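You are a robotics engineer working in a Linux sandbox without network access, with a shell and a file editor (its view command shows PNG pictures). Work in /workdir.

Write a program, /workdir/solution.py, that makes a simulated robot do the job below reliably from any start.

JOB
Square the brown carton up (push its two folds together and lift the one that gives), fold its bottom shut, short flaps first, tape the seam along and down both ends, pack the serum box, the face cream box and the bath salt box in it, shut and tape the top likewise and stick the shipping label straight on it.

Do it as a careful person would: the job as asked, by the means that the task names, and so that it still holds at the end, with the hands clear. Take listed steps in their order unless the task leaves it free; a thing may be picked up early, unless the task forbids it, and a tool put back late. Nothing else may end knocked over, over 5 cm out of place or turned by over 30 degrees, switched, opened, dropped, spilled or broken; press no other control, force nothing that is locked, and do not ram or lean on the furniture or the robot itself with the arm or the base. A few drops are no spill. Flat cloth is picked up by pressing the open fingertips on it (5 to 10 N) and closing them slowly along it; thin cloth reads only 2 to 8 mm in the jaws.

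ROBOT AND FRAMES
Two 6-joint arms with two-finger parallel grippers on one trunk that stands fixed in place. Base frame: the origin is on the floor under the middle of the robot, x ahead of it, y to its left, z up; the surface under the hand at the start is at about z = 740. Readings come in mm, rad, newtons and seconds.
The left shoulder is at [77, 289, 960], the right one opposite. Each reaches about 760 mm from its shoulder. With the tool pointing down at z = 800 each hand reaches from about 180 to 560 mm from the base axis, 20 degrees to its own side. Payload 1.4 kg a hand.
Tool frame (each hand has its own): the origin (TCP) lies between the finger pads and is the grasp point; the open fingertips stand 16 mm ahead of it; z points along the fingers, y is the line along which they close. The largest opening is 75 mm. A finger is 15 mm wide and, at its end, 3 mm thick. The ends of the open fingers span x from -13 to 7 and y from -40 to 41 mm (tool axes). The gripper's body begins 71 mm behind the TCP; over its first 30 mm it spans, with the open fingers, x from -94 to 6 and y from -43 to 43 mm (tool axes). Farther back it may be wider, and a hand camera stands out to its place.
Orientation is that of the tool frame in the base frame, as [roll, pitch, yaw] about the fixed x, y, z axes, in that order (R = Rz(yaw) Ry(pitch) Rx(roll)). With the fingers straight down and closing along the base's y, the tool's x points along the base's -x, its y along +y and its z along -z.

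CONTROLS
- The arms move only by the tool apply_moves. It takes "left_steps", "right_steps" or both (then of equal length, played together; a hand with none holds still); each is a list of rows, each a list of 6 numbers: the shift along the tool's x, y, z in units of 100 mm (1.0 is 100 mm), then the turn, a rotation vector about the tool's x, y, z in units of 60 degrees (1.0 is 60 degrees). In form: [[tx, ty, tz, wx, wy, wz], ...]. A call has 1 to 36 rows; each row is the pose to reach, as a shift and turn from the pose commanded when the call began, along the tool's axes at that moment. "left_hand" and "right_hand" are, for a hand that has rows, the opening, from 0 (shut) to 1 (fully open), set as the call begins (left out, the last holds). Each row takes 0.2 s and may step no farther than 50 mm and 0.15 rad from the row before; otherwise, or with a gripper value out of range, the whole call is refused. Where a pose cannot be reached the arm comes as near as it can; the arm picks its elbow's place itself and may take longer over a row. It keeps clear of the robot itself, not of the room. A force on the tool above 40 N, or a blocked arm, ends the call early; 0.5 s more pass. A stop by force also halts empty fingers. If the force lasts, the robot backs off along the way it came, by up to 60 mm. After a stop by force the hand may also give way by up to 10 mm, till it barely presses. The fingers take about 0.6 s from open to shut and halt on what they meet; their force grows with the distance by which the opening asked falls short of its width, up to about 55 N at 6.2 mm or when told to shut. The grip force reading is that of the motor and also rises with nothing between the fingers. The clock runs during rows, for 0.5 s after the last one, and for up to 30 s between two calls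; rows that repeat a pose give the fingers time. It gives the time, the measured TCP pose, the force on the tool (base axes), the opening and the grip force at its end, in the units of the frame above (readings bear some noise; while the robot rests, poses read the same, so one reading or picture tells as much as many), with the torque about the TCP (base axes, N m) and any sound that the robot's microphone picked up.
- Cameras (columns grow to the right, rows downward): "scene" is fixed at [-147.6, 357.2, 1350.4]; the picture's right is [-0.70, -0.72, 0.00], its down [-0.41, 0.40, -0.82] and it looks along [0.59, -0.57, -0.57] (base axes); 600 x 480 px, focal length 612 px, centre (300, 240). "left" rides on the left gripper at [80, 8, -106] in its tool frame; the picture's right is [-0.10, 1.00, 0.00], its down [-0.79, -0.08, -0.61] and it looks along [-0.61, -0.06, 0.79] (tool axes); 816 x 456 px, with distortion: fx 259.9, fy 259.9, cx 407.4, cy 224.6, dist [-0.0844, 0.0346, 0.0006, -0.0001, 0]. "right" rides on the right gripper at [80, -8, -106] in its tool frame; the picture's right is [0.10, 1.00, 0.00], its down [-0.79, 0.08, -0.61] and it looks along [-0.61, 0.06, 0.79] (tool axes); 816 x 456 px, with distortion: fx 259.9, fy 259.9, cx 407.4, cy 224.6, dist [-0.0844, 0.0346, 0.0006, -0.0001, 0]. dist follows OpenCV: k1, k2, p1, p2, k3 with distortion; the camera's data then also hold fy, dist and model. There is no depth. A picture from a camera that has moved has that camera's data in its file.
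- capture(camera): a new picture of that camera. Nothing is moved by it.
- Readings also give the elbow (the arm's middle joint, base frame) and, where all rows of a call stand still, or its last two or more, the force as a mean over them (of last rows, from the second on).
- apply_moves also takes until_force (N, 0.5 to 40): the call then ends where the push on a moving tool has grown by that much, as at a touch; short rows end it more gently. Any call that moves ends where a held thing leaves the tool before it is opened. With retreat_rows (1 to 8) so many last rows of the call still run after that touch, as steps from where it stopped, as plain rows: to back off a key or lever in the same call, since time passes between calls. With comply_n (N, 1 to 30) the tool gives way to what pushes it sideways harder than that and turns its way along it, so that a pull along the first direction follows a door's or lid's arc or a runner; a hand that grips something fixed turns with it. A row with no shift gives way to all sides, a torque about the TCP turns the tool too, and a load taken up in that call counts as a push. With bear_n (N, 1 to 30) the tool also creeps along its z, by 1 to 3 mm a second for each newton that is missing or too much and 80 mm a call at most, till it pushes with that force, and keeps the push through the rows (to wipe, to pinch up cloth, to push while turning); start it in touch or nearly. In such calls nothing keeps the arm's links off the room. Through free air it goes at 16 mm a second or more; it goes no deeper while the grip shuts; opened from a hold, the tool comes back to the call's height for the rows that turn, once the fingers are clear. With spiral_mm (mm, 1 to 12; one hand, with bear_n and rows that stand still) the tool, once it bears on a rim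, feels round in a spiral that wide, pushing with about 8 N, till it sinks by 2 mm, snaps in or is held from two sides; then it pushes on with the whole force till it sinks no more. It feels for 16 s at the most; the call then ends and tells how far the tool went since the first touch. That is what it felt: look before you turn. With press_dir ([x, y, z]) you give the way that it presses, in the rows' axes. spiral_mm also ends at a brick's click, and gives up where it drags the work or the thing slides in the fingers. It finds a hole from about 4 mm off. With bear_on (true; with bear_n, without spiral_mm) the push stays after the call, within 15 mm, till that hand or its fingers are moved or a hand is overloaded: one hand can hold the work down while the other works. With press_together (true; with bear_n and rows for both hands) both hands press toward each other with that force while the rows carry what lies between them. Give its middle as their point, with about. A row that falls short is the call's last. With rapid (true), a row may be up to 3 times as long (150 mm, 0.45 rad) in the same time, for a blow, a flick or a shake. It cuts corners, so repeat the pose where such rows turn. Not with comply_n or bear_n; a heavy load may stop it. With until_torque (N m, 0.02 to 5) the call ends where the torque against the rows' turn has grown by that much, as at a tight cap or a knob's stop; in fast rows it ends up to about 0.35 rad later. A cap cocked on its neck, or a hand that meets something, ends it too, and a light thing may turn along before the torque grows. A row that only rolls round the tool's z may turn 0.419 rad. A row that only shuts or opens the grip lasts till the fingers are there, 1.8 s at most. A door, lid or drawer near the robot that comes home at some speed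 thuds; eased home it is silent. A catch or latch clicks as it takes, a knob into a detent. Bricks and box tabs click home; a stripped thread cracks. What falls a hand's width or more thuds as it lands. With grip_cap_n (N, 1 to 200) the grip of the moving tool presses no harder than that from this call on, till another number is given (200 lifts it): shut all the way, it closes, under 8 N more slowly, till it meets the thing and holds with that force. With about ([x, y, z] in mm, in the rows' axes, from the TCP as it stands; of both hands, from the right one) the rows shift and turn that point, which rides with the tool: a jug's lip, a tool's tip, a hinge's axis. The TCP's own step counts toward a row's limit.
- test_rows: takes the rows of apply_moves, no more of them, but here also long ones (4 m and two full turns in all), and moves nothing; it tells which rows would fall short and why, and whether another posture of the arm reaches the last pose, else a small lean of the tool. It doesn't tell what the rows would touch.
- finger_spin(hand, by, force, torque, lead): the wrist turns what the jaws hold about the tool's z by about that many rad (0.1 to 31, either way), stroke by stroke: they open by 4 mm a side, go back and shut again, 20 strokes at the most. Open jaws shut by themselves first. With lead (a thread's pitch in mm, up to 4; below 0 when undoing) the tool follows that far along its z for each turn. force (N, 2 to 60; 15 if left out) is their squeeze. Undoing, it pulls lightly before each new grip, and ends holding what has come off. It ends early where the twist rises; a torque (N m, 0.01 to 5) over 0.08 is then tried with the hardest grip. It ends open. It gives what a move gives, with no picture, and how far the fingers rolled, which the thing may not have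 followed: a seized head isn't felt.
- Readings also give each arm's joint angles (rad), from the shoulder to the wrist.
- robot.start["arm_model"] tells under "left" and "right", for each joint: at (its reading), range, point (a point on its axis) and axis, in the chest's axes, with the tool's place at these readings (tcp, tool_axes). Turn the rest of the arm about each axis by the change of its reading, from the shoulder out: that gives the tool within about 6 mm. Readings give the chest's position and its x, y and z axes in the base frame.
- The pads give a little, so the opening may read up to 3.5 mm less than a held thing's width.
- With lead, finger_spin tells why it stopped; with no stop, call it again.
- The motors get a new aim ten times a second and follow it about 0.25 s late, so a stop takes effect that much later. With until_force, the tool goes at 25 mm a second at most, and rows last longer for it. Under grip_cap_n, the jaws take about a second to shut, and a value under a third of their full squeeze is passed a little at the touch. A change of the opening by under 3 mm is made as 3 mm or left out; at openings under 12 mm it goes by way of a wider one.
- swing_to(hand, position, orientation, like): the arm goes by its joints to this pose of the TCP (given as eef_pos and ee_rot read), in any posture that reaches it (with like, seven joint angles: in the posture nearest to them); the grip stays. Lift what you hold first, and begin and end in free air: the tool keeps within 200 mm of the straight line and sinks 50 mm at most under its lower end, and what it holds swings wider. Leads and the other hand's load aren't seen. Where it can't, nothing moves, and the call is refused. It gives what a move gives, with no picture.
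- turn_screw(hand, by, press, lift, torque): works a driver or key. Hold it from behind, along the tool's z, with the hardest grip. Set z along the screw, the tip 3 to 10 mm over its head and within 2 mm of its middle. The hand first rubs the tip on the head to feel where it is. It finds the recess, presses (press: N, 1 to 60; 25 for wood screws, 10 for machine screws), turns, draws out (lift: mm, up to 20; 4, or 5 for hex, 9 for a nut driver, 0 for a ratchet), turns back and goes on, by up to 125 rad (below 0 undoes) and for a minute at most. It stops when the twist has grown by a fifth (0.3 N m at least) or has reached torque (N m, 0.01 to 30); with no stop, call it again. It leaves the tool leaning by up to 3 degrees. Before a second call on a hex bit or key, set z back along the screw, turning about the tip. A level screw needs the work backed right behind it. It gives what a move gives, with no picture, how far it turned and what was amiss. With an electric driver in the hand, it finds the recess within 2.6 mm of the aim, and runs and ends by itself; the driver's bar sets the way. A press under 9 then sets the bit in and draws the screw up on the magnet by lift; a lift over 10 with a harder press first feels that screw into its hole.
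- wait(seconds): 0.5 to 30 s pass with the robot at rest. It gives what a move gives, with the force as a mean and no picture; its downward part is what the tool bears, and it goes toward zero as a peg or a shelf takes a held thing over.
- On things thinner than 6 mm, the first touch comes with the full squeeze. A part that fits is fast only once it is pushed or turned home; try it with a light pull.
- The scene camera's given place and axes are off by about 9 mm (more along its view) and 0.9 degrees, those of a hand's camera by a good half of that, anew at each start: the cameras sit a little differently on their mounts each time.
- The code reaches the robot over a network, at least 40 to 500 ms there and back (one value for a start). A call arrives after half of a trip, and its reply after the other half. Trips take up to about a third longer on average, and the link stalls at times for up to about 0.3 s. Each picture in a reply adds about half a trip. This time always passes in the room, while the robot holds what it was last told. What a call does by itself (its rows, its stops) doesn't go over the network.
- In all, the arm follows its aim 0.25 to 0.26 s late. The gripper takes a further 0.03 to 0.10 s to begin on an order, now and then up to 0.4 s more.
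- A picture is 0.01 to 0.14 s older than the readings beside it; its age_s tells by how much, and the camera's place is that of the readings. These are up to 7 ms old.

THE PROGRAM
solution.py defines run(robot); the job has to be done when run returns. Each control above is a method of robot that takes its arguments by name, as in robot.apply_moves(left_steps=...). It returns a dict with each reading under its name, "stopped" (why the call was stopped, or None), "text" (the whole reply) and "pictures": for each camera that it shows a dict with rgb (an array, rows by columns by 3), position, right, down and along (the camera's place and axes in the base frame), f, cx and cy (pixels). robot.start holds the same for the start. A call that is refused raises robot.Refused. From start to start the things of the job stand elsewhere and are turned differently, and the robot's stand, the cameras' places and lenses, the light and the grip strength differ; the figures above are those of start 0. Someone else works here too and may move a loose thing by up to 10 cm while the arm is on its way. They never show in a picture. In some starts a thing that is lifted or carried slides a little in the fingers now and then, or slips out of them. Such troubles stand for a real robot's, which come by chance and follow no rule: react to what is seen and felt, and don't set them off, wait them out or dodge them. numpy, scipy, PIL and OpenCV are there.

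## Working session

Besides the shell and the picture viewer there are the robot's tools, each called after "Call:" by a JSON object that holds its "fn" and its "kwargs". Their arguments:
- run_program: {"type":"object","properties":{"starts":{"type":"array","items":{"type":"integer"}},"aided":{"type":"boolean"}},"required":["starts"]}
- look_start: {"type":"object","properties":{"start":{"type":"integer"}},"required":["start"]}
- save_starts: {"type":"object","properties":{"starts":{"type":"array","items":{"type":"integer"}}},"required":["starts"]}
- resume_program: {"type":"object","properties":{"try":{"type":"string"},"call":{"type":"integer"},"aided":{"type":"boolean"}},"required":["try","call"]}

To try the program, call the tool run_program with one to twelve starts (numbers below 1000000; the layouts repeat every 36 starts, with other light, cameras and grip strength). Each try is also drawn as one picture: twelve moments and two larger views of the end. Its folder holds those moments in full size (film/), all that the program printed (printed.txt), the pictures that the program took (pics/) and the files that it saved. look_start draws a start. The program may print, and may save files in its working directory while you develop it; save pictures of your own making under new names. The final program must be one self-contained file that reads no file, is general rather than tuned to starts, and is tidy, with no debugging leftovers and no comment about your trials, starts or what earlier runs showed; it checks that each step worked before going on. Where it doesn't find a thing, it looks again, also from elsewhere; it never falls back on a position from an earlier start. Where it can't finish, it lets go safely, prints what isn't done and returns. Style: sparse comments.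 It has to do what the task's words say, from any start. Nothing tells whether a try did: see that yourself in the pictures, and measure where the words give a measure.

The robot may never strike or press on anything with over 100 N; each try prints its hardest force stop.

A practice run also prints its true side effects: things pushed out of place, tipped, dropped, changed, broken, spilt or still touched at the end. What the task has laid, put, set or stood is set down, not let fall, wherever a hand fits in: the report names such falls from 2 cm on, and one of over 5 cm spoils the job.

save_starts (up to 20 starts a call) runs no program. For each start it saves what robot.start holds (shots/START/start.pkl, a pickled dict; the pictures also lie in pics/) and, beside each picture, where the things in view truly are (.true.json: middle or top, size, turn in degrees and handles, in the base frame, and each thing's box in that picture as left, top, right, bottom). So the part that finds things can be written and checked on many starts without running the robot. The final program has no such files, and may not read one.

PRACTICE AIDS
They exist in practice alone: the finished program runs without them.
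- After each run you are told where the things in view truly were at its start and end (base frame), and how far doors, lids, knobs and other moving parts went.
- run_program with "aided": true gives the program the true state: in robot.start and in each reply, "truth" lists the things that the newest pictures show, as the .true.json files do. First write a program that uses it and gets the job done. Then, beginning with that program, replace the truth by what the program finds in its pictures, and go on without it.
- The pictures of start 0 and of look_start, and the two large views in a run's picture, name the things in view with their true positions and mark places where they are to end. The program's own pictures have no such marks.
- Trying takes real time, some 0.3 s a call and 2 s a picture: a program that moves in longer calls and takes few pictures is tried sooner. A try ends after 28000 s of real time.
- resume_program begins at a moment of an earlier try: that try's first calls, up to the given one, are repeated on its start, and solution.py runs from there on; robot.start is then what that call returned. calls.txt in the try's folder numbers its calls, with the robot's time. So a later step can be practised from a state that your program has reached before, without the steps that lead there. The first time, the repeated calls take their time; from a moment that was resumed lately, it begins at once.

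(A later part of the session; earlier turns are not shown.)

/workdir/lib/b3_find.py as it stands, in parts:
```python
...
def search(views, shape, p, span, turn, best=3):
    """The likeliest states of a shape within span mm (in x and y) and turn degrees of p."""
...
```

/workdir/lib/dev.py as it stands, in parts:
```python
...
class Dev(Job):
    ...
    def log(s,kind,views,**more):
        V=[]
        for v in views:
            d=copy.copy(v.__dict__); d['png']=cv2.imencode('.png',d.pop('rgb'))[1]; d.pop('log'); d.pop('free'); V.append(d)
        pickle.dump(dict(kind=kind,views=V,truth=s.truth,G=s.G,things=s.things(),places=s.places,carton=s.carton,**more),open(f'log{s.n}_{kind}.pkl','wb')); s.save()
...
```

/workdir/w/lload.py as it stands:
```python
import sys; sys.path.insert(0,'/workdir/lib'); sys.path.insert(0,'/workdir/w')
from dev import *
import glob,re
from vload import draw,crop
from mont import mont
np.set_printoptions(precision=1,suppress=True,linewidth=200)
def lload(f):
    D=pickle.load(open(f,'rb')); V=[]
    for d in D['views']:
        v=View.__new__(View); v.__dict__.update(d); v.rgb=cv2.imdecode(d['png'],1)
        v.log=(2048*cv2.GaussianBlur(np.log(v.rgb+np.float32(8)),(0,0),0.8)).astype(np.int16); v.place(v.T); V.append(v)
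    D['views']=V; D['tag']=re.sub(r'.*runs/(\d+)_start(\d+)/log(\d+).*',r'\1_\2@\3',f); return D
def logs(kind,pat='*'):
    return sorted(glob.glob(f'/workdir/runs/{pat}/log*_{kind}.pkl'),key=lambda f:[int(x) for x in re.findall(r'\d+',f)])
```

View /workdir/w/a.png

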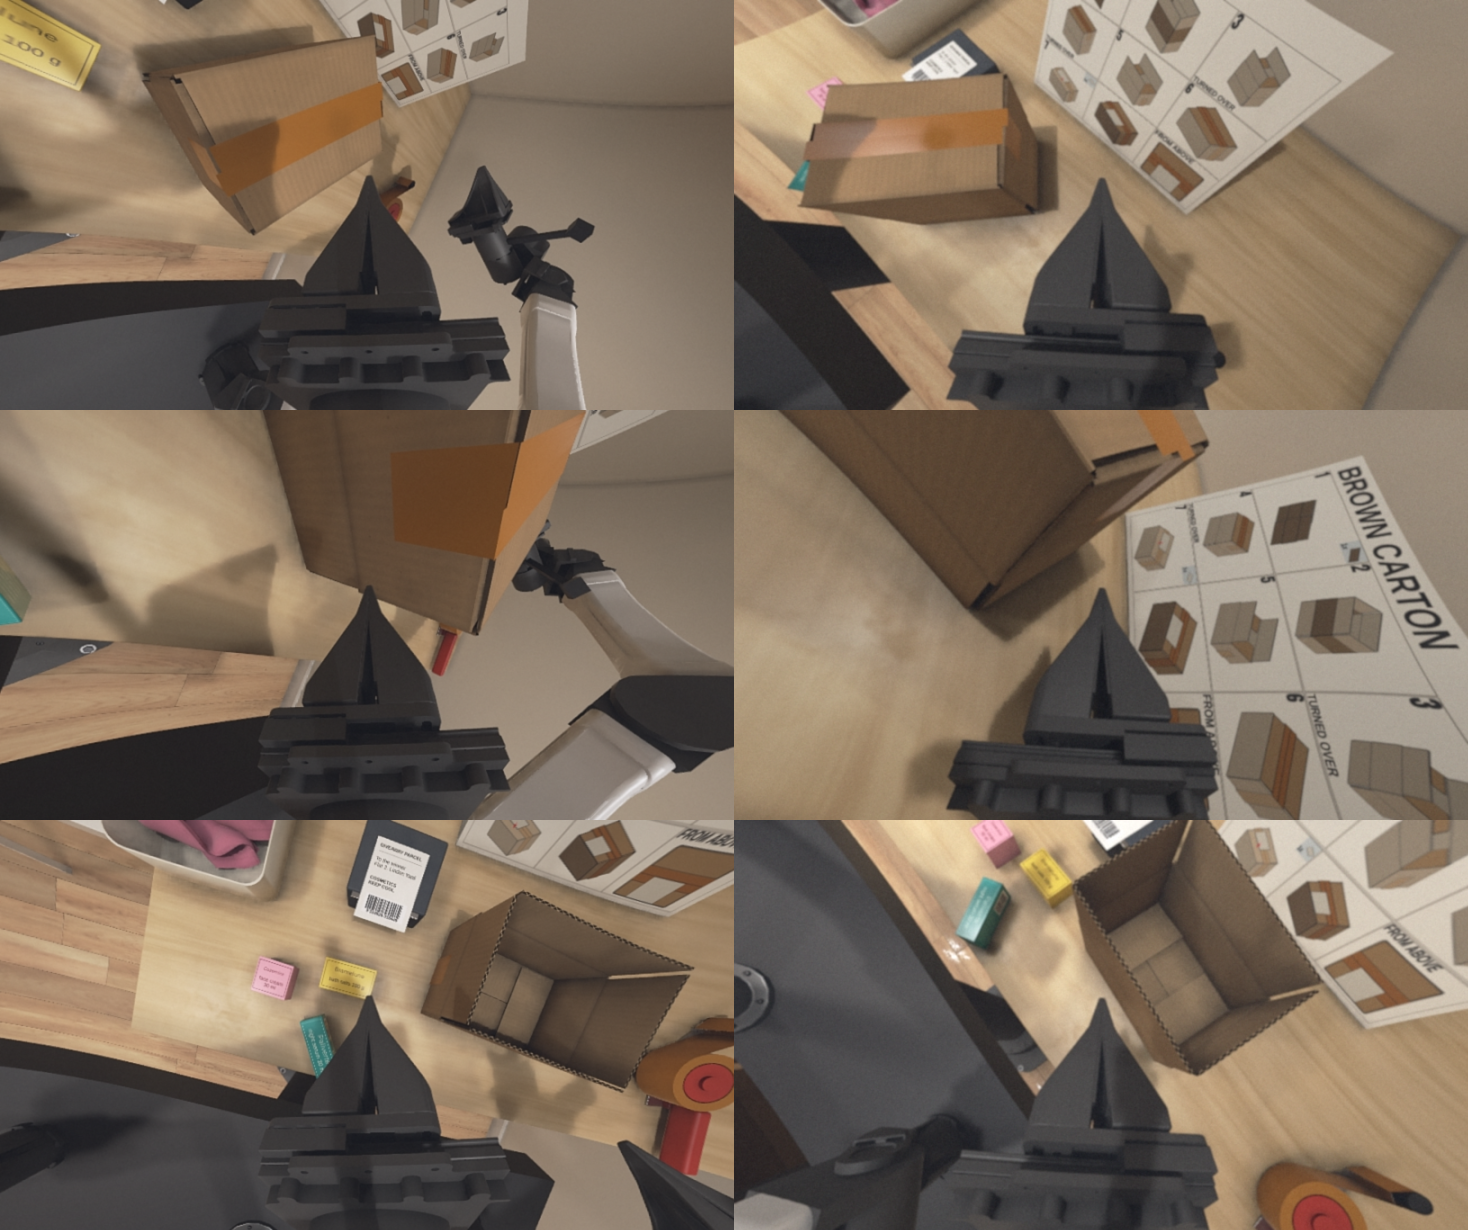

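```bash
cd /workdir; sed -n 80,196p runs/103_start76/log.txt | grep -vE "way (left|right)|spot gun|gun gripped" | cut -c1-170
```

```text
[143] t=324.6 track Carton [451, -252, -45, 2, 91, 93, 44, 46] err [3, 2, 0, 0, -2, -1, -1, -1] 0.46 173 5
[143] t=324.6 real=996 cpu=87    ===== taping its bottom
[150] confirm [-1, -2, 0] 0.7 57 true [-3, -2, 0]
[151] t=349.3 halfway | l p=[382,-187,950] e=[-3,0,1]/1 W=[0,-1,-8] o=75.0 | r p=[272,-750,843] e=[2,-1,1]/1 W=[0,0,0] o=21.8
[152] t=350.5 held | l p=[384,-185,933] e=[-2,2,-1]/1 W=[2,-3,-13] o=41.5 | r p=[272,-750,843] e=[2,-1,1]/1 W=[0,0,0] o=21.8
[154] HELD lateral above [-1, -2] seen [-5, -11] 0.6 35 true [-3, -5]
    straddle 5.8
[156]  roller 167 5 -61 beta 84 skew 0 -1 F [0, 1, -2]
[157]  roller 124 1 -66 beta 85 skew 0 0 F [-5, 0, 0]
[158] heard: rip roller 125 1 -40 beta 85 skew 0 0 F [-5, 0, 1]
      truly [4, 2, 1] rim [917.0, 917.0] gun ([-1, 0, 34], 91, [863.0, 1182.0])
[161] heard: rip roller 106 3 16 beta 85 skew 0 0 F [0, -1, 0]
[162] heard: rip, rip roller 42 -2 12 beta 88 skew 0 0 F [-1, 0, -8]
[166] t=373.8 beside | l p=[454,-172,925] e=[1,2,-6]/1 W=[-1,1,-13] o=0.0 | r p=[496,-302,1126] e=[-2,-1,-3]/0 W=[0,0,-8] o=21.8
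[168] heard: rip, rip, rip, snap, rip roller -138 2 -13 beta 37 skew 0 0 F [0, -1, 0]
      truly [4, 1, 1] rim [917.0, 917.0] gun ([-2, -2, 29], 90, [889.0, 1171.0])
[171] heard: rip roller -120 -3 -39 beta 36 skew -1 1 F [4, 0, 0]
      truly [4, 1, 1] rim [917.0, 917.0] gun ([-5, -3, 26], 90, [863.0, 1142.0])
[174] heard: rip roller -119 -2 -78 beta 37 skew 0 0 F [6, 1, -1]
[175]  roller -165 2 23 beta 60 skew 0 0 F [-1, -2, 2]
   # 177  heard: snap
[185] t=408.8 track Sealed [456, -254, -42, 0, 90, 90, 90, 90] err [3, 1, 1, -2, -3, -4, 0, 0] 0.6 148 1
[185] TAPE [0.86, 1.0, 1.0]
[192] confirm [0, -2, 0] 0.65 41 true [-3, -1, -1]
[193] t=424.4 halfway | l p=[390,-197,938] e=[2,-5,4]/2 W=[-1,1,0] o=42.0 | r p=[275,-752,842] e=[2,-3,0]/1 W=[-1,0,0] o=21.8
[194] t=425.6 held | l p=[393,-193,932] e=[5,-1,-1]/2 W=[0,-1,-11] o=42.0 | r p=[275,-752,842] e=[2,-3,0]/1 W=[-1,0,0] o=21.8
[196] HELD lateral above [0, -2] seen [-7, -11] 0.54 34 true [-2, -5]
    straddle 9.8
[198]  roller 165 4 -74 beta 84 skew 0 0 F [0, -1, 1]
[199]  roller 120 1 -68 beta 86 skew 0 0 F [-5, 0, 0]
[200] heard: rip roller 119 1 -38 beta 85 skew 0 0 F [-5, 0, 0]
      truly [-2, 8, 0] rim [920.0, 920.0] gun ([-3, -1, 33], 91, [867.0, 1186.0])
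[203] heard: rip, rip roller 102 0 18 beta 85 skew 0 0 F [0, 0, 0]
[204] heard: rip roller 34 -6 10 beta 89 skew -1 1 F [0, 0, -8]
[208] t=448.7 beside | l p=[460,-177,927] e=[3,3,-4]/1 W=[0,-1,-11] o=0.0 | r p=[502,-305,1124] e=[-3,-2,-5]/2 W=[0,1,-8] o=21.8
[210] heard: rip, snap, rip roller -141 0 -13 beta 37 skew 0 1 F [0, 0, 1]
      truly [2, 6, 0] rim [917.0, 917.0] gun ([-4, -2, 28], 89, [889.0, 1172.0])
[213] heard: rip roller -123 -4 -39 beta 35 skew -1 1 F [4, 0, 0]
      truly [2, 5, 0] rim [917.0, 917.0] gun ([-7, -3, 26], 89, [864.0, 1142.0])
[216] heard: rip roller -118 -6 -78 beta 36 skew -1 1 F [4, -1, 1]
   # 217  heard: snap
[217] heard: snap roller -169 1 24 beta 60 skew 0 0 F [0, -1, 1]
[227] t=486.5 track Sealed [462, -257, -39, 0, 90, 90, 90, 90] err [3, 1, 1, -2, -3, -4, 0, 0] 0.6 149 1
[227] TAPE [0.86, 1.0, 0.17]
[234] confirm [1, -3, -1] 0.52 41 true [-2, -1, -1]
[235] t=503.0 halfway | l p=[392,-203,938] e=[1,-5,5]/2 W=[-1,1,0] o=42.0 | r p=[278,-748,841] e=[3,0,-1]/0 W=[-1,0,0] o=21.8
[236] t=504.2 held | l p=[396,-200,934] e=[5,-2,0]/2 W=[0,-1,-12] o=42.0 | r p=[278,-748,841] e=[3,0,-1]/0 W=[-1,0,0] o=21.8
[238] HELD lateral above [1, -4] seen [-1, -6] 0.62 36 true [0, -6]
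    straddle 4.6
[240]  roller 161 1 -75 beta 85 skew 0 0 F [0, 0, 1]
[241]  roller 124 3 -64 beta 85 skew 0 -1 F [-5, 0, 0]
[242] heard: rip roller 122 2 -37 beta 85 skew 0 -1 F [-5, 0, 0]
      truly [-2, 2, 0] rim [919.0, 919.0] gun ([-3, -1, 34], 91, [868.0, 1187.0])
[245] heard: rip roller 106 2 17 beta 85 skew 0 0 F [0, 0, 0]
[246] heard: rip, rip roller 41 -5 9 beta 89 skew -1 1 F [-1, 0, -7]
[250] t=527.8 beside | l p=[467,-174,929] e=[0,0,-4]/0 W=[0,0,-11] o=0.0 | r p=[519,-302,1123] e=[-1,-2,-6]/2 W=[0,0,-8] o=21.8
[252] heard: rip, rip, rip, rip, rip roller -137 1 -14 beta 37 skew 0 0 F [-1, -1, 1]
      truly [1, 0, -1] rim [917.0, 917.0] gun ([-6, -3, 29], 89, [888.0, 1171.0])
[255] heard: rip roller -117 -6 -37 beta 35 skew -1 2 F [3, 0, 1]
      truly [1, -1, 0] rim [917.0, 917.0] gun ([-7, -4, 26], 89, [864.0, 1144.0])
[258] heard: rip roller -111 -6 -77 beta 36 skew 0 2 F [2, -2, 2]
   # 259  heard: snap
[259] heard: snap roller -162 3 26 beta 60 skew 0 0 F [-1, -1, 1]
[269] t=562.6 track Sealed [471, -265, -38, 0, 90, 90, 90, 90] err [1, -2, -1, -2, -3, -4, 0, 0] 0.61 145 1
[269] TAPE [1.0, 1.0, 0.0]
[276] confirm [4, 2, 2] 0.56 41 true [-2, 2, 1]
[277] t=577.2 halfway | l p=[400,-209,938] e=[0,-4,5]/1 W=[0,1,0] o=42.0 | r p=[279,-749,841] e=[4,0,-1]/1 W=[-1,0,0] o=21.8
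[278] t=578.4 held | l p=[400,-207,934] e=[-1,-2,0]/1 W=[1,-1,-12] o=41.8 | r p=[279,-750,842] e=[4,0,0]/1 W=[-1,0,0] o=21.8
[280] HELD lateral above [0, 8] seen [-1, 0] 0.67 36 true [-3, 3]
    straddle -0.1
[282]  roller 161 5 -75 beta 85 skew 1 0 F [0, -1, 1]
[283]  roller 125 1 -64 beta 85 skew 0 0 F [-5, 0, 0]
[284] heard: rip roller 125 2 -35 beta 85 skew 0 0 F [-5, 0, 0]
      truly [1, 0, 1] rim [917.0, 917.0] gun ([-4, -1, 34], 91, [872.0, 1191.0])
[287] heard: rip roller 107 2 21 beta 85 skew 0 0 F [0, 0, 0]
[288] heard: rip, rip roller 39 -4 9 beta 89 skew -1 1 F [0, 0, -7]
[292] t=600.4 beside | l p=[470,-174,928] e=[1,4,-6]/1 W=[0,0,-11] o=0.0 | r p=[529,-304,1123] e=[-2,-1,-6]/2 W=[0,0,-8] o=21.8
[294] heard: rip, rip, rip, rip roller -137 0 -12 beta 37 skew 0 0 F [1, 1, 0]
      truly [0, 0, 1] rim [917.0, 917.0] gun ([-4, -4, 29], 89, [888.0, 1172.0])
[297] heard: rip roller -118 -7 -42 beta 35 skew -1 2 F [3, -1, 1]
      truly [1, -1, 1] rim [917.0, 917.0] gun ([-7, -4, 27], 88, [859.0, 1140.0])
[300] heard: rip roller -113 -8 -80 beta 36 skew 0 2 F [2, -1, 2]
[301]  roller -164 2 23 beta 60 skew 0 0 F [-1, -1, 1]
   # 303  heard: snap
[311] t=636.2 track Sealed [478, -263, -34, 0, 90, 90, 90, 90] err [0, 3, 0, -2, -3, -4, 0, 0] 0.58 162 1
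[311] TAPE [1.0, 1.0, 0.17]
```

```bash
cd /workdir; sed -n 76,146p runs/103_start113/log.txt | grep -vE "way (left|right)|spot gun|gun gripped" | cut -c1-170; cat w/t_unroll.py
```

```text
[131] t=319.4 real=1144 cpu=121    ===== taping its bottom
[138] confirm [-2, 0, 0] 0.75 53 true [-10, -3, 0]
[139] t=343.9 halfway | l p=[412,-148,943] e=[-5,0,-6]/1 W=[0,1,-6] o=74.9 | r p=[279,-610,842] e=[2,3,0]/1 W=[-1,0,1] o=21.8
[140] t=345.2 held | l p=[411,-148,930] e=[-6,0,-4]/1 W=[2,-2,-12] o=41.6 | r p=[279,-610,842] e=[2,3,0]/1 W=[-1,0,1] o=21.8
[142] HELD lateral above [-1, -2] seen [-12, -11] 0.49 29 true [-8, -10]
    straddle 6.7
[144]  roller 166 9 -69 beta 84 skew 1 -1 F [0, -1, 1]
[145]  roller 129 0 -67 beta 85 skew 0 0 F [-5, 0, 1]
[146] heard: rip roller 129 0 -38 beta 85 skew 0 0 F [-5, 0, 0]
      truly [1, 2, -1] rim [917.0, 917.0] gun ([-1, -5, 36], 90, [866.0, 1184.0])
[149]  roller 111 1 18 beta 85 skew 0 0 F [0, 0, 0]
[150] heard: rip, rip roller 51 0 12 beta 88 skew -1 0 F [-1, 0, -8]
[154] t=369.1 beside | l p=[464,-131,921] e=[-1,1,-8]/1 W=[0,1,-13] o=0.0 | r p=[513,-263,1126] e=[1,-1,-2]/1 W=[-1,0,-8] o=21.8
[156] heard: rip, rip, rip, snap, rip roller -132 -1 -14 beta 37 skew 0 0 F [0, 0, 0]
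      truly [0, 2, -1] rim [917.0, 917.0] gun ([-6, -5, 30], 90, [888.0, 1171.0])
[159] heard: rip roller -116 0 -36 beta 36 skew -1 0 F [4, 0, 0]
      truly [1, 2, -1] rim [917.0, 917.0] gun ([-8, -6, 30], 90, [864.0, 1147.0])
[162] heard: rip roller -117 -1 -75 beta 37 skew -1 -1 F [7, 2, -2]
   # 163  heard: snap
[163] heard: snap roller -162 2 28 beta 60 skew 0 -1 F [0, 0, 0]
[173] t=405.6 track Sealed [464, -214, -49, 0, 90, 90, 90, 90] err [5, -4, 0, -1, 0, 0, 0, 0] 0.67 148 1
[173] TAPE [0.86, 1.0, 1.0]
[180] confirm [4, 4, 1] 0.68 39 true [-5, 4, 0]
[181] t=421.4 halfway | l p=[415,-154,936] e=[1,0,2]/1 W=[0,0,0] o=42.1 | r p=[286,-616,839] e=[1,0,-3]/1 W=[-1,0,1] o=21.8
[182] t=422.7 held | l p=[413,-155,929] e=[-2,0,-4]/1 W=[1,-1,-11] o=42.1 | r p=[286,-616,839] e=[1,0,-3]/1 W=[-1,0,1] o=21.8
[184] HELD lateral above [4, 7] seen [-7, -7] 0.48 29 true [-1, 1]
    straddle 8.0
[186]  roller 157 2 -71 beta 85 skew 0 0 F [0, -1, 0]
[187]  roller 133 1 -65 beta 84 skew 0 0 F [-5, 0, 1]
[188]  roller 134 -1 -40 beta 85 skew 0 0 F [-5, 0, 1]
      truly [7, 2, 1] rim [917.0, 917.0] gun ([-3, -5, 38], 89, [866.0, 1184.0])
[191]  roller 116 2 20 beta 85 skew 0 0 F [0, 0, 0]
[192]  roller 52 -2 10 beta 88 skew 0 1 F [-1, 0, -7]
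    RETRY the tape does not take
breaking off: the tape does not take
[204] t=461.0 track Sealed [465, -213, -49, 0, 90, 90, 90, 90] err [5, -3, -1, -1, 0, 0, 0, 0] 0.62 148 1
[204] TAPE [0.86, 1.0, 1.0]
[211] confirm [6, 1, 1] 0.6 40 true [-5, 4, 0]
[212] t=477.9 halfway | l p=[416,-160,936] e=[2,-5,3]/1 W=[-1,1,0] o=41.6 | r p=[287,-612,841] e=[0,2,-1]/1 W=[0,0,0] o=21.8
[213] t=479.1 held | l p=[413,-160,929] e=[-1,-5,-4]/1 W=[1,0,-10] o=41.6 | r p=[287,-613,841] e=[0,1,-1]/1 W=[0,0,0] o=21.8
[215] HELD lateral above [4, 7] seen [-8, -9] 0.5 28 true [-1, -1]
    straddle 6.1
[217]  roller 160 2 -75 beta 85 skew 0 0 F [0, -1, 1]
[218]  roller 134 2 -65 beta 84 skew 0 -1 F [-5, 0, 1]
[219]  roller 135 2 -38 beta 85 skew 0 0 F [-5, 0, 0]
      truly [9, 2, 0] rim [917.0, 917.0] gun ([1, -6, 39], 90, [864.0, 1182.0])
[222]  roller 116 2 18 beta 85 skew 0 0 F [0, 0, 0]
[223]  roller 58 0 14 beta 87 skew -1 0 F [-1, 0, -8]
    RETRY the tape does not take
breaking off: the tape does not take
[235] t=517.1 track Sealed [470, -219, -49, 0, 90, 90, 90, 90] err [5, -4, -1, -2, 0, 0, 0, 0] 0.6 148 1
[235] TAPE [0.86, 1.0, 1.0]
from lload import *
def unroll(v,c):
    ss,vs=np.arange(-215,215,.6),np.arange(-80,80,.6)
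    u=np.clip(ss,-114,114); down=np.abs(ss)-np.abs(u)
    P=c.point(0,0,1)+u[None,:,None]*c.u-vs[:,None,None]*c.v-down[None,:,None]*Z
    im=pick_pixels(v.rgb,v.project(P))[...,::-1].copy(); im[~v.shows(P,c.model(c.state)[1])]//=4
    for d in (-164,-114,0,114,164): im[:10,int((d+215)/.6)]=255
    return cv2.convertScaleAbs(im,alpha=1.25)
if __name__=='__main__':
    ims=[];lab=[]
    for f in [f for p in sys.argv[1:] for f in (glob.glob('/workdir/runs/'+p) if 'pkl' in p else logs('tape',p))]:
        D=lload(f); c=Sealed(D['p'],D['carton'].rim)
        for v in D['views'][:2]: ims.append(unroll(v,c)[::2,::2].copy() if 'half' in os.environ else unroll(v,c)); lab.append(D['tag'][4:])
    mont(ims,4 if 'half' in os.environ else 2,'a.png',1.0,lab)
```

```bash
cd /workdir; cat w/lat.py; cd w; half=1 python t_unroll.py 103_start76 103_start113/log173_tape.pkl 103_start40 103_start128 103_start137 103_start148
```

```text
import sys,re,glob,numpy as np
for d in sorted(sum([glob.glob(f'/workdir/runs/{p}_start*') for p in sys.argv[1:]],[])):
    L=open(d+'/log.txt').read().split('\n'); yaw=-45; out=''
    for i,l in enumerate(L):
        m=re.search(r'track \w+ \[(-?\d+), (-?\d+), (-?\d+)',l)
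        if m: yaw=int(m[3])
        if ' held | ' in l and 'flap held' not in l:
            if out: print(out)
            out=d.split('/')[-1].replace('_start',':')[4:]+' '+re.search(r'e=(\S+)/',l)[1]
        m=re.search(r'roller (\S+) (\S+) (\S+)',l)
        if m:
            u,v,z=map(int,m.groups()); s='r'*l.count('rip')+'S'*l.count('snap')
            t=re.search(r'truly \[(.*?)\].*gun (?:\(\[(.*?)\])?',L[i+1])
            if t:
                dx,dy,dw=map(int,t[1].split(',')); a=np.radians(yaw); cv=-dx*np.sin(a)+dy*np.cos(a)+u*np.radians(dw); gz=int(t[2].split(',')[2])-29 if t[2] else 0
                out+=f' | {u},{z}: {v}{-gz:+d}{-cv:+.0f}={v-gz-cv:.0f}{s}'
            elif 20<u<100: out+=f' | ov {v}{s}'
        if 'TAPE' in l: out+=' '+l.split('TAPE')[1].replace(' ','')
    print(out)
```

View /workdir/w/a.png

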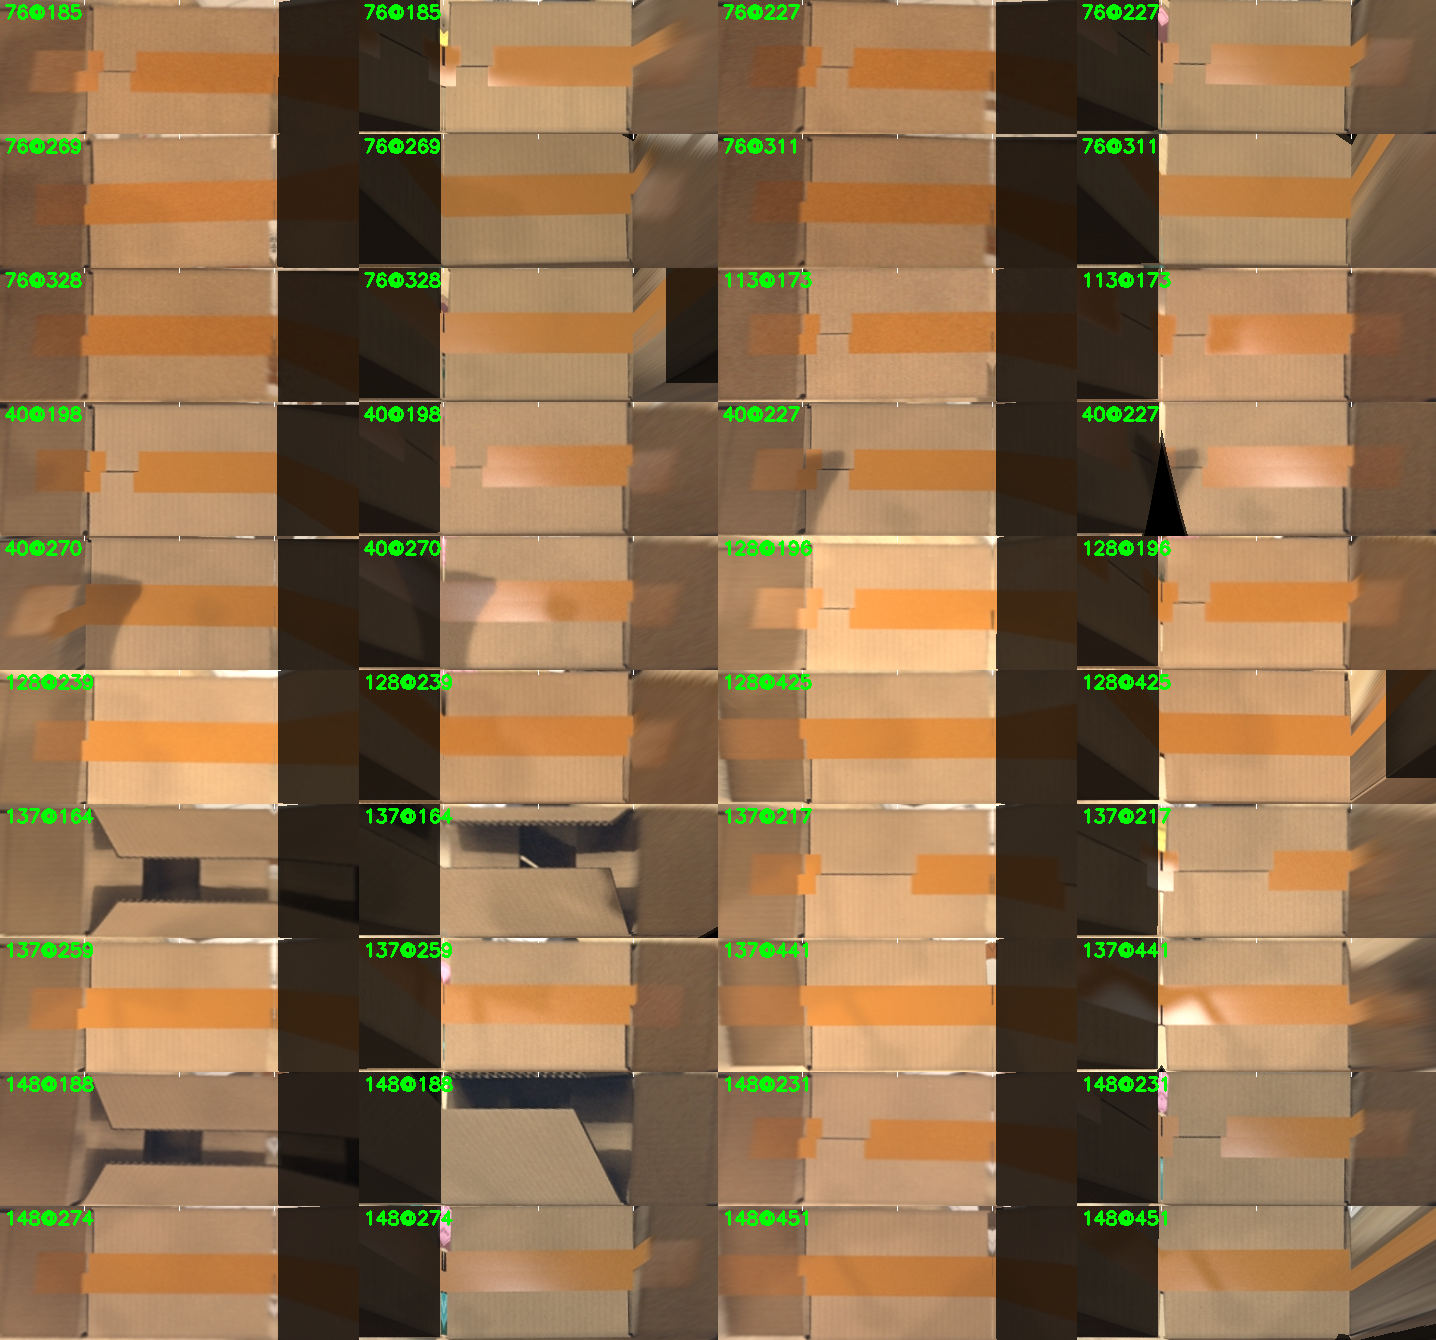

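```bash
cd /workdir; python w/lat.py 103 102; grep -h -B1 -A0 "truly" runs/103_*/log.txt | grep -E "roller -1[34][0-9] " | cut -c1-100 | head -40
```

```text
112 [8,6,1] | 127,-39: 2-3-1=-2r | ov 0 | 127,-36: 1-2-1=-2 [0.14,0.0,1.0]
112 [1,2,1] | 126,-38: 2-5-3=-6r | ov 1rr | -136,-15: 0-3-3=-6rrrr | -119,-38: -2+0+0=-2r [1.0,1.0,0.83]
110 [-5,0,-1] | 119,-42: 1-4-6=-9r | ov 5rr | -142,-15: 1+1-1=1rrrrr | -125,-39: 0+2-1=1r [1.0,1.0,1.0]
110 [-4,0,-2] | 120,-39: 6-6+3=3rrS | ov 1rr | -141,-14: 0-1+3=2rrrrr | -124,-38: -3+1+3=1r [1.0,1.0,1.0]
112 [7,5,0]
112 [2,3,0] | 126,-37: 2-4-7=-9r | ov -2rr | -137,-14: 0+0-3=-3rrrr | -119,-39: -3+2-4=-5r [1.0,1.0,0.5]
112 [-2,1,-2] | 125,-39: 3-4-0=-1rrS | ov -3rr | -138,-15: -1+0+5=4rrrr | -122,-39: -4+2+4=2r [1.0,1.0,1.0]
113 [-6,0,-4] | 129,-38: 0-7+0=-7r | ov 0rr | -132,-14: -1-1-4=-6rrrrS | -116,-36: 0-1-4=-5r [0.86,1.0,1.0]
113 [-2,0,-4] | 134,-40: -1-9-9=-19 | ov -2 [0.86,1.0,1.0]
113 [-1,-5,-4] | 135,-38: 2-10-8=-16 | ov 0 [0.86,1.0,1.0]
113 [-2,-2,-4] | 132,-40: 2-9-9=-16 | ov 0 [0.86,1.0,1.0]
113 [-2,-5,-4] | 134,-39: 0-9-10=-19 | ov 1 [0.86,1.0,1.0]
113 [-3,1,-5] | 126,-41: 4-7-3=-6rrS | ov -2rr | -135,-13: 0-1-3=-4rrrr | -121,-40: -2+1-3=-4r [1.0,1.0,nan]
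114 [-2,-1,0] | 123,-42: 1-4-0=-3r | ov 1r | -138,-12: 0+0-0=0rrrr | -122,-38: 0+1-0=1r [1.0,1.0,1.0]
114 [-1,0,-1] | 123,-38: 6-4+4=6rrS | ov 0rr | -137,-12: 0+1+4=5rrrrr | -123,-38: 0+2+5=7rr [1.0,1.0,1.0]
116 [1,-2,0] | 122,-42: -2-6+4=-4r | ov -1r | ov 0rr | -141,-12: 2-2-0=-0rrrrr | -122,-38: -1-1+1=-1r [1.0,1.0,1.0]
116 [-2,0,-1] | 121,-39: 4-6+9=7rrS | ov 1r | ov 1rr | -140,-13: 1-2+4=3rrrrr | -123,-38: -1+0+4=3r [1.0,1.0,1.0]
128 [0,0,-1] | 120,-39: 4-5-9=-10r | ov -1rr | -142,-14: 1+0-5=-4rrrrS | -123,-39: -2+1-4=-5r [0.9,nan,1.0]
128 [0,-2,-2] | 127,-37: 2-5-6=-9r | ov -2rr | -137,-14: 1+1-6=-4rrrr | -117,-37: -2+2-6=-6r [1.0,1.0,0.83]
128 [-3,0,-2] | 126,-38: 7-6+8=9rrS | ov 0rr | -135,-13: 0+0+8=8rrrr | -117,-41: -4+1+8=5r [1.0,1.0,0.5]
 [0.1,0.0,0.0]
137 [-3,0,-2] | 126,-38: 2-2-10=-10r | ov -4rr | -137,-15: 2+1-6=-3rrS | -115,-35: -3+2-6=-7r [0.48,1.0,1.0]
137 [-3,-3,-1] | 121,-37: 2-4-7=-9r | ov -4rr | -141,-13: 0+1-2=-1rrrrr | -120,-37: -4+2-4=-6r [1.0,1.0,1.0]
137 [-5,2,-3] | 122,-38: 6-4+1=3rS | ov -5rr | -138,-13: 0+1+1=2rrrr | -119,-37: -5+2+1=-2r [1.0,1.0,1.0]
148 [4,1,0] | ov -4 [0.1,0.0,0.0]
148 [-2,3,-1] | 124,-39: 2-5-3=-6r | ov 2rr | -138,-14: 0+0-3=-3rrrrS | -119,-38: -4+1+0=-3r [0.76,1.0,1.0]
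148 [-1,-4,-1] | 124,-39: 3-6+2=-1r | ov 1rr | -139,-14: 1-2+0=-1rrrr | -122,-37: 0+1-1=0r [1.0,1.0,0.83]
148 [-1,2,-1] | 123,-38: 5-6+4=3rrS | ov 0rr | -138,-13: 0-1+4=3rrrrr | -122,-40: -3+1+4=2r [1.0,1.0,1.0]
40 [4,2,0]
40 [1,2,1] | 128,-36: 2-7-5=-10r | ov 2rr | -135,-15: 1-3-1=-3rrrS | -115,-37: -4-1+1=-4r [0.86,1.0,0.0]
40 [7,-3,2] | ov 0r | ov 1 | ov -30 [0.86,1.0,1.0]
40 [0,-5,0] | 128,-35: 2-8+2=-4r | ov 1rr | -136,-15: 0-3+2=-1rrrrr | -117,-39: 0-1+2=1r [1.0,1.0,1.0]
46 [-4,0,-1] | 125,-39: -1+0-4=-5r | ov 6rr | -138,-13: 2+4+1=7rrrrr | -123,-36: 3+4+1=8r [1.0,1.0,1.0]
46 [-4,0,-2] | 106,-39: 8-92+5=-79 | ov 7 [0.0,0.0,0.17]
46 [-5,4,-2] | 124,-37: 3-2-1=0rrS | ov 6rr | -139,-12: 1+2+4=7rrrrr | -127,-39: 3+3+4=10r [1.0,1.0,1.0]
65 [-4,0,-3] | 125,-40: 3-4-1=-2r | ov -2rr | -136,-14: 1-1-3=-3rrrrr | -118,-37: -3+1-1=-3r [1.0,1.0,1.0]
76 [-2,2,-1] | 125,-40: 1-5-6=-10r | ov -2rr | -138,-13: 2+0-1=1rrrrS | -120,-39: -3+3-1=-1r [0.86,1.0,1.0]
76 [5,-1,-1] | 119,-38: 1-4-5=-8r | ov -6r | -141,-13: 0+1-6=-5rrS | -123,-39: -4+3-5=-6r [0.86,1.0,0.17]
76 [5,-2,0] | 122,-37: 2-5-0=-3r | ov -5rr | -137,-14: 1+0-3=-2rrrrr | -117,-37: -6+3+0=-3r [1.0,1.0,0.0]
76 [-1,-2,0] | 125,-35: 2-5-3=-6r | ov -4rr | -137,-12: 0+0+2=2rrrr | -118,-42: -7+2+2=-3r [1.0,1.0,0.17] [1.0,1.0,0.8]
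[169] heard: rip, rip, rip, rip, rip roller -142 1 -15 beta 38 skew 0 0 F [0, 0, 1]
[343] heard: rip, rip, rip, rip, rip roller -141 0 -14 beta 37 skew 0 0 F [0, 0, 0]
[171] heard: rip, rip, rip, rip roller -137 0 -14 beta 38 skew 0 0 F [0, 0, 1]
[346] heard: rip, rip, rip, rip roller -138 -1 -15 beta 37 skew 0 0 F [1, 1, 0]
[156] heard: rip, rip, rip, snap, rip roller -132 -1 -14 beta 37 skew 0 0 F [0, 0, 0]
[473] heard: rip, rip, rip, rip roller -135 0 -13 beta 37 skew 0 0 F [-1, -1, 1]
[180] heard: rip, rip, rip, rip roller -138 0 -12 beta 37 skew 0 0 F [1, 1, -1]
[343] heard: rip, rip, rip, rip, rip roller -137 0 -12 beta 37 skew 0 0 F [0, 0, 0]
[165] heard: rip, rip, rip, rip, rip roller -141 2 -12 beta 38 skew 0 0 F [1, 0, 0]
[361] heard: rip, rip, rip, rip, rip roller -140 1 -13 beta 37 skew 0 0 F [0, 0, 0]
[179] heard: rip, rip, rip, snap, rip roller -142 1 -14 beta 38 skew 0 0 F [0, 0, 1]
[222] heard: rip, rip, rip, rip roller -137 1 -14 beta 38 skew 0 0 F [0, 0, 1]
[408] heard: rip, rip, rip, rip roller -135 0 -13 beta 37 skew 1 0 F [0, 0, 1]
[200] heard: rip, snap, rip roller -137 2 -15 beta 38 skew 0 0 F [0, 0, 0]
[242] heard: rip, rip, rip, rip, rip roller -141 0 -13 beta 37 skew 0 0 F [1, 1, 0]
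[424] heard: rip, rip, rip, rip roller -138 0 -13 beta 37 skew 0 0 F [1, 0, 0]
[214] heard: rip, rip, rip, snap, rip roller -138 0 -14 beta 37 skew 0 0 F [0, 0, 0]
[257] heard: rip, rip, rip, rip roller -139 1 -14 beta 38 skew 0 0 F [0, 0, 1]
[434] heard: rip, rip, rip, rip, rip roller -138 0 -13 beta 37 skew 0 0 F [-1, 0, 1]
[181] heard: rip, rip, snap, rip roller -135 1 -15 beta 38 skew 0 0 F [-1, -1, 1]
[253] heard: rip, rip, rip, rip, rip roller -136 0 -15 beta 38 skew 0 0 F [1, 2, 0]
[165] heard: rip, rip, rip, rip, rip roller -138 2 -13 beta 37 skew 0 0 F [0, 0, 0]
[405] heard: rip, rip, rip, rip, rip roller -139 1 -12 beta 37 skew 0 0 F [0, 0, 0]
[155] heard: rip, rip, rip, rip, rip roller -136 1 -14 beta 38 skew 0 0 F [-1, -1, 2]
[168] heard: rip, rip, rip, snap, rip roller -138 2 -13 beta 37 skew 0 0 F [0, -1, 0]
[210] heard: rip, snap, rip roller -141 0 -13 beta 37 skew 0 1 F [0, 0, 1]
[252] heard: rip, rip, rip, rip, rip roller -137 1 -14 beta 37 skew 0 0 F [-1, -1, 1]
[294] heard: rip, rip, rip, rip roller -137 0 -12 beta 37 skew 0 0 F [1, 1, 0]
```

```bash
cd /workdir; python - <<'E'
import glob,re
n=0
for f in sorted(glob.glob('runs/*/log.txt')):
    if int(f[5:8])<86: continue
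    s=open(f).read()
    m=re.search(r'===== turning it upright(.*?)(=====|$)',s,re.S)
    if not m: continue
    t=m[1]; n+=1
    if t.count(' pinch |')!=1 or t.count(' gripped |')!=1:
        print(f[5:-8],t.count(' pinch |'),t.count(' gripped |'),re.findall(r'track (\w+) \[(\d+, -\d+, -?\d+)',t))
print(n)
E
cat lib/i_label.py; cat w/stub.py
```

```text
092_start3 1 0 [('Lying', '424, -273, -79'), ('Lying', '425, -276, -80'), ('Lying', '425, -275, -79'), ('Lying', '422, -273, -79'), ('Lying', '425, -277, -79')]
093_start4 2 1 [('Lying', '567, -304, -88'), ('Sealed', '518, -300, -86'), ('Lying', '478, -306, -89'), ('Carton', '443, -278, -46')]
103_start40 2 0 [('Lying', '460, -300, -97'), ('Sealed', '409, -296, -93'), ('Sealed', '413, -298, -96'), ('Sealed', '514, -339, -26'), ('Sealed', '514, -339, -27'), ('Sealed', '515, -337, -26'), ('Sealed', '514, -337, -27')]
103_start76 0 0 [('Sealed', '480, -262, -34'), ('Sealed', '479, -264, -34'), ('Sealed', '479, -263, -35'), ('Sealed', '480, -261, -34')]
78
from h_square import *


# ---------------------------------------------------------------- the label

# The fingers' way as (ahead, up): off the feeder from the label's free end, and down onto the flap from the carton's middle.
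PEEL = np.array([(0, 1), (-10, 21), (-40, 51), (-100, 71)], float)
LAY = np.array([(-42, 97), (-42, 60), (-52, 37), (-57, 22), (-85, 18), (-120, 42)], float)
LABEL_BESIDE = 37.0
LABEL_GRASPS = grid_of((22, 16), (-45, -30, -15, 0, 15, 30, 45), (1, -1))


class Labeller(Squarer):
    def label_poses(self, start, way, keys):
        pitch, twist, flip = LABEL_GRASPS.T
        side = np.cross(Z, way)
        R = frame(rot(side, pitch) @ way, flip[:, None] * side) @ rot(Y, twist)
        return pose(start + keys[:, :1] * way + keys[:, 1:] * Z, R[:, None])

    def peel_poses(self):
        p = self.places["label"]
        T = self.label_poses(put(placed(p), [-59, 0, 76]), heading(p[2]), PEEL)
        return np.concatenate([T[:, :1] @ pose([0, 0, -50]), T], 1)

    def press_ways(self, arm, points):
        return touch_ways(arm, [points], self.carton.bulk()[:1] * len(points), self.room(), 0.7)

    def lay_label(self):
        """Peels the label off its feeder and lays it along the far flap; the right hand holds its far end down while the left lets go."""
        c = self.carton
        lay = self.label_poses(c.point(0, LABEL_BESIDE), c.u, LAY)
        w = Ways(self.left, np.concatenate([self.peel_poses(), lay], 1), 26)
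        w.bonus = np.abs(LABEL_GRASPS[w.index]) @ [0.03, -0.008, 0]
        w.clear("room", TOP + c.bulk(), 12, slice(5)).clear("things", self.things("label"), 12, slice(5)).best()
        lay, peel = lay[w.index[0]], lambda: self.peel_poses()[w.index[0]]
        hold = self.press_ways(self.right, c.point(36, LABEL_BESIDE, 2)[None])
        beside = self.left.reckoned(self.left.solve(lay[3])[0], 14.0)
        hold.margins["other"] = (ball_gap(self.right.reckoned(self.right.solve(hold.T[:, 0])[0], 0.0), beside) - 30) / 25
        (press,) = hold.prune().best()
        if not self.peeled:
            self.approach("label", lambda: self.reach("left", peel()[0], 26), ["left"], 16)
            self.go(mm=12, hold=1, left=[peel()[0], peel()[1]])
            self.grip("left", 200, 3)
            self.show('label pinched')  #D
            self.go(mm=8, left=list(peel()[2:]))
            self.go(left=shifted(self.left.goal, 50 * Z))
        self.left.hold(np.array([[x, 0, z, 30.0] for x in (-20, 20) for z in (50, 100)]))
        try:
            self.reach("left", lay[0])
            self.go(mm=8, hold=1, left=list(lay[1:4]))
            self.show('label down')  #D
        finally:
            self.left.release()
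        self.travel(self.around(), dict(right=0), right=shifted(press, 40 * Z))
        self.go(mm=10, rows=3, right=[press, (press, -8 * Z)])
        self.go(grips=dict(left=14), hold=2)
        self.go(mm=8, left=list(lay[4:]))
        self.show('label free')  #D
        self.go(rows=2, right=[press, shifted(press, 40 * Z)])

    def find_label(self):
        """The label's place on the carton, if it lies there."""
        c, shape = self.carton, label_shape(ON_BOTTOM - TABLE + 2, 0.0)
        views = self.sight(corners(*c.bulk()[0], 0), rise=70)
        plain = [v.filtered("plain") for v in views]
        p, score = search(plain, shape, np.r_[c.point(0, LABEL_BESIDE)[:2], c.yaw], 70, 45, 1)[0]
        p, share, _ = fit(plain, shape.model, p, shape.spread)
        trace('label on carton', (p[:2] - c.centre) @ np.c_[c.u, c.v][:2], p[2] - c.yaw, share, score)  #D
        self.label_place = p if share > 0.3 and score > 0.75 else None

    def press_label(self):
        points = put(placed(self.label_place, ON_BOTTOM + 2), [[x, 0, 0] for x in (42, 0, -42)])
        w = max((self.press_ways(arm, points) for arm in self.arms.values()), key=lambda w: w.score()[0])
        hand, keys = w.arm.hand, w.best()
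        self.reach(hand, shifted(keys[0], 30 * Z), 0)
        for T in keys:
            self.go(mm=12, rows=2, **{hand: [shifted(T, 18 * Z), T, (T, -7 * Z), (T, -7 * Z), T, shifted(T, 18 * Z)]})

    def label(self):
        def review():
            self.find_label()
            if self.label_place is None:
                self.track()
                # A label that is neither on the carton nor on the feeder still sticks to the fingers.
                self.peeled = not self.spot("label", self.sight(corners(*outline("label", self.places["label"]), 40), ["right"]), 130)

        self.label_place, self.peeled = None, False
        self.persist(self.lay_label, review, lambda: self.label_place is not None, 3)
        self.persist(self.press_label, self.find_label)
import sys; sys.path.insert(0,'/workdir/lib')
from dev import *
def run(robot):
    Dev(robot).logged()
```

```bash
cd /workdir; grep -h "MOVED" runs/09*/log.txt runs/10*/log.txt | sort | uniq -c; grep -n -B4 "MOVED the carton has moved" runs/09*/log.txt runs/10*/log.txt | grep -E "confirm|track" | cut -c1-190 | head -30; grep -h "RETRY" runs/09[3-9]*/log.txt runs/10*/log.txt | cut -c1-90| sort | uniq -c | sort -rn
```

```text
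      5     MOVED the bath salt box had to be slid
      8     MOVED the bath salt box has moved
      3     MOVED the carton has moved
      1     MOVED the face cream box has moved
      2     MOVED the flat carton has moved
      4     MOVED the gun has moved
      1     MOVED the serum box had to be slid
      6     MOVED the serum box has moved
runs/091_start5/log.txt-58-[98] confirm [5, -6, 1] 0.36 74 true [5, 22, -8]
runs/091_start5/log.txt-61-[102] t=255.5 track Carton [474, -198, -57, 5, -2, 0, 4, -11] err [1, -4, 0, 0, 0, 0, 4, -6] 0.55 157 1
runs/094_start19/log.txt-88-[150] confirm [-4, 3, 2] 0.35 65 true [-10, -4, 3]
runs/094_start19/log.txt-91-[154] t=395.8 track Carton [448, -223, -42, 3, 96, 94, 43, 46] err [3, 1, 1, 1, -2, -2, -3, -1] 0.52 165 1
runs/099_start51/log.txt-91-[158] confirm [-7, 0, 2] 0.32 59 true [-10, -4, 4]
runs/099_start51/log.txt-94-[162] t=396.9 track Carton [443, -212, -43, 2, 87, 87, 43, 46] err [2, 1, 0, 0, -3, -1, -3, -1] 0.5 165 1
     31     RETRY the hand cannot get there
      9     RETRY the tape does not take
      5     RETRY stopped in row 2 (left hand): the held thing left the tool; the commanded pose i
      4     RETRY the bath salt box is not in the hand
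      3     RETRY stopped in row 3 (right hand): the held thing left the tool; the commanded pose 
      3     RETRY it did not work in several tries
      3     RETRY a pose is out of reach
      2     RETRY the face cream box is not in the hand
      2     RETRY stopped in row 5 (right hand): the held thing left the tool; the commanded pose 
      2     RETRY stopped in row 2 (right hand): the held thing left the tool; the commanded pose 
      1     RETRY the tape does not follow
      1     RETRY the gun is not to be seen
      1     RETRY the carton is not where the roller meets it
      1     RETRY stopped in row 9 (right hand): the arm was blocked; the commanded pose is now th
      1     RETRY stopped in row 7 (left hand): the force on the tool passed its limit at 40 N (th
      1     RETRY stopped in row 6 (left hand): the arm was blocked; the commanded pose is now the
      1     RETRY stopped in row 6 (left hand): the arm was blocked (hand on something outside); t
      1     RETRY stopped in row 35 (right hand): the force on the tool passed its limit at 40 N (
      1     RETRY stopped in row 3 (left hand): the held thing left the tool; the commanded pose i
      1     RETRY stopped in row 21 (right hand): the held thing left the tool; the commanded pose
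      1     RETRY no free way for the arm
```

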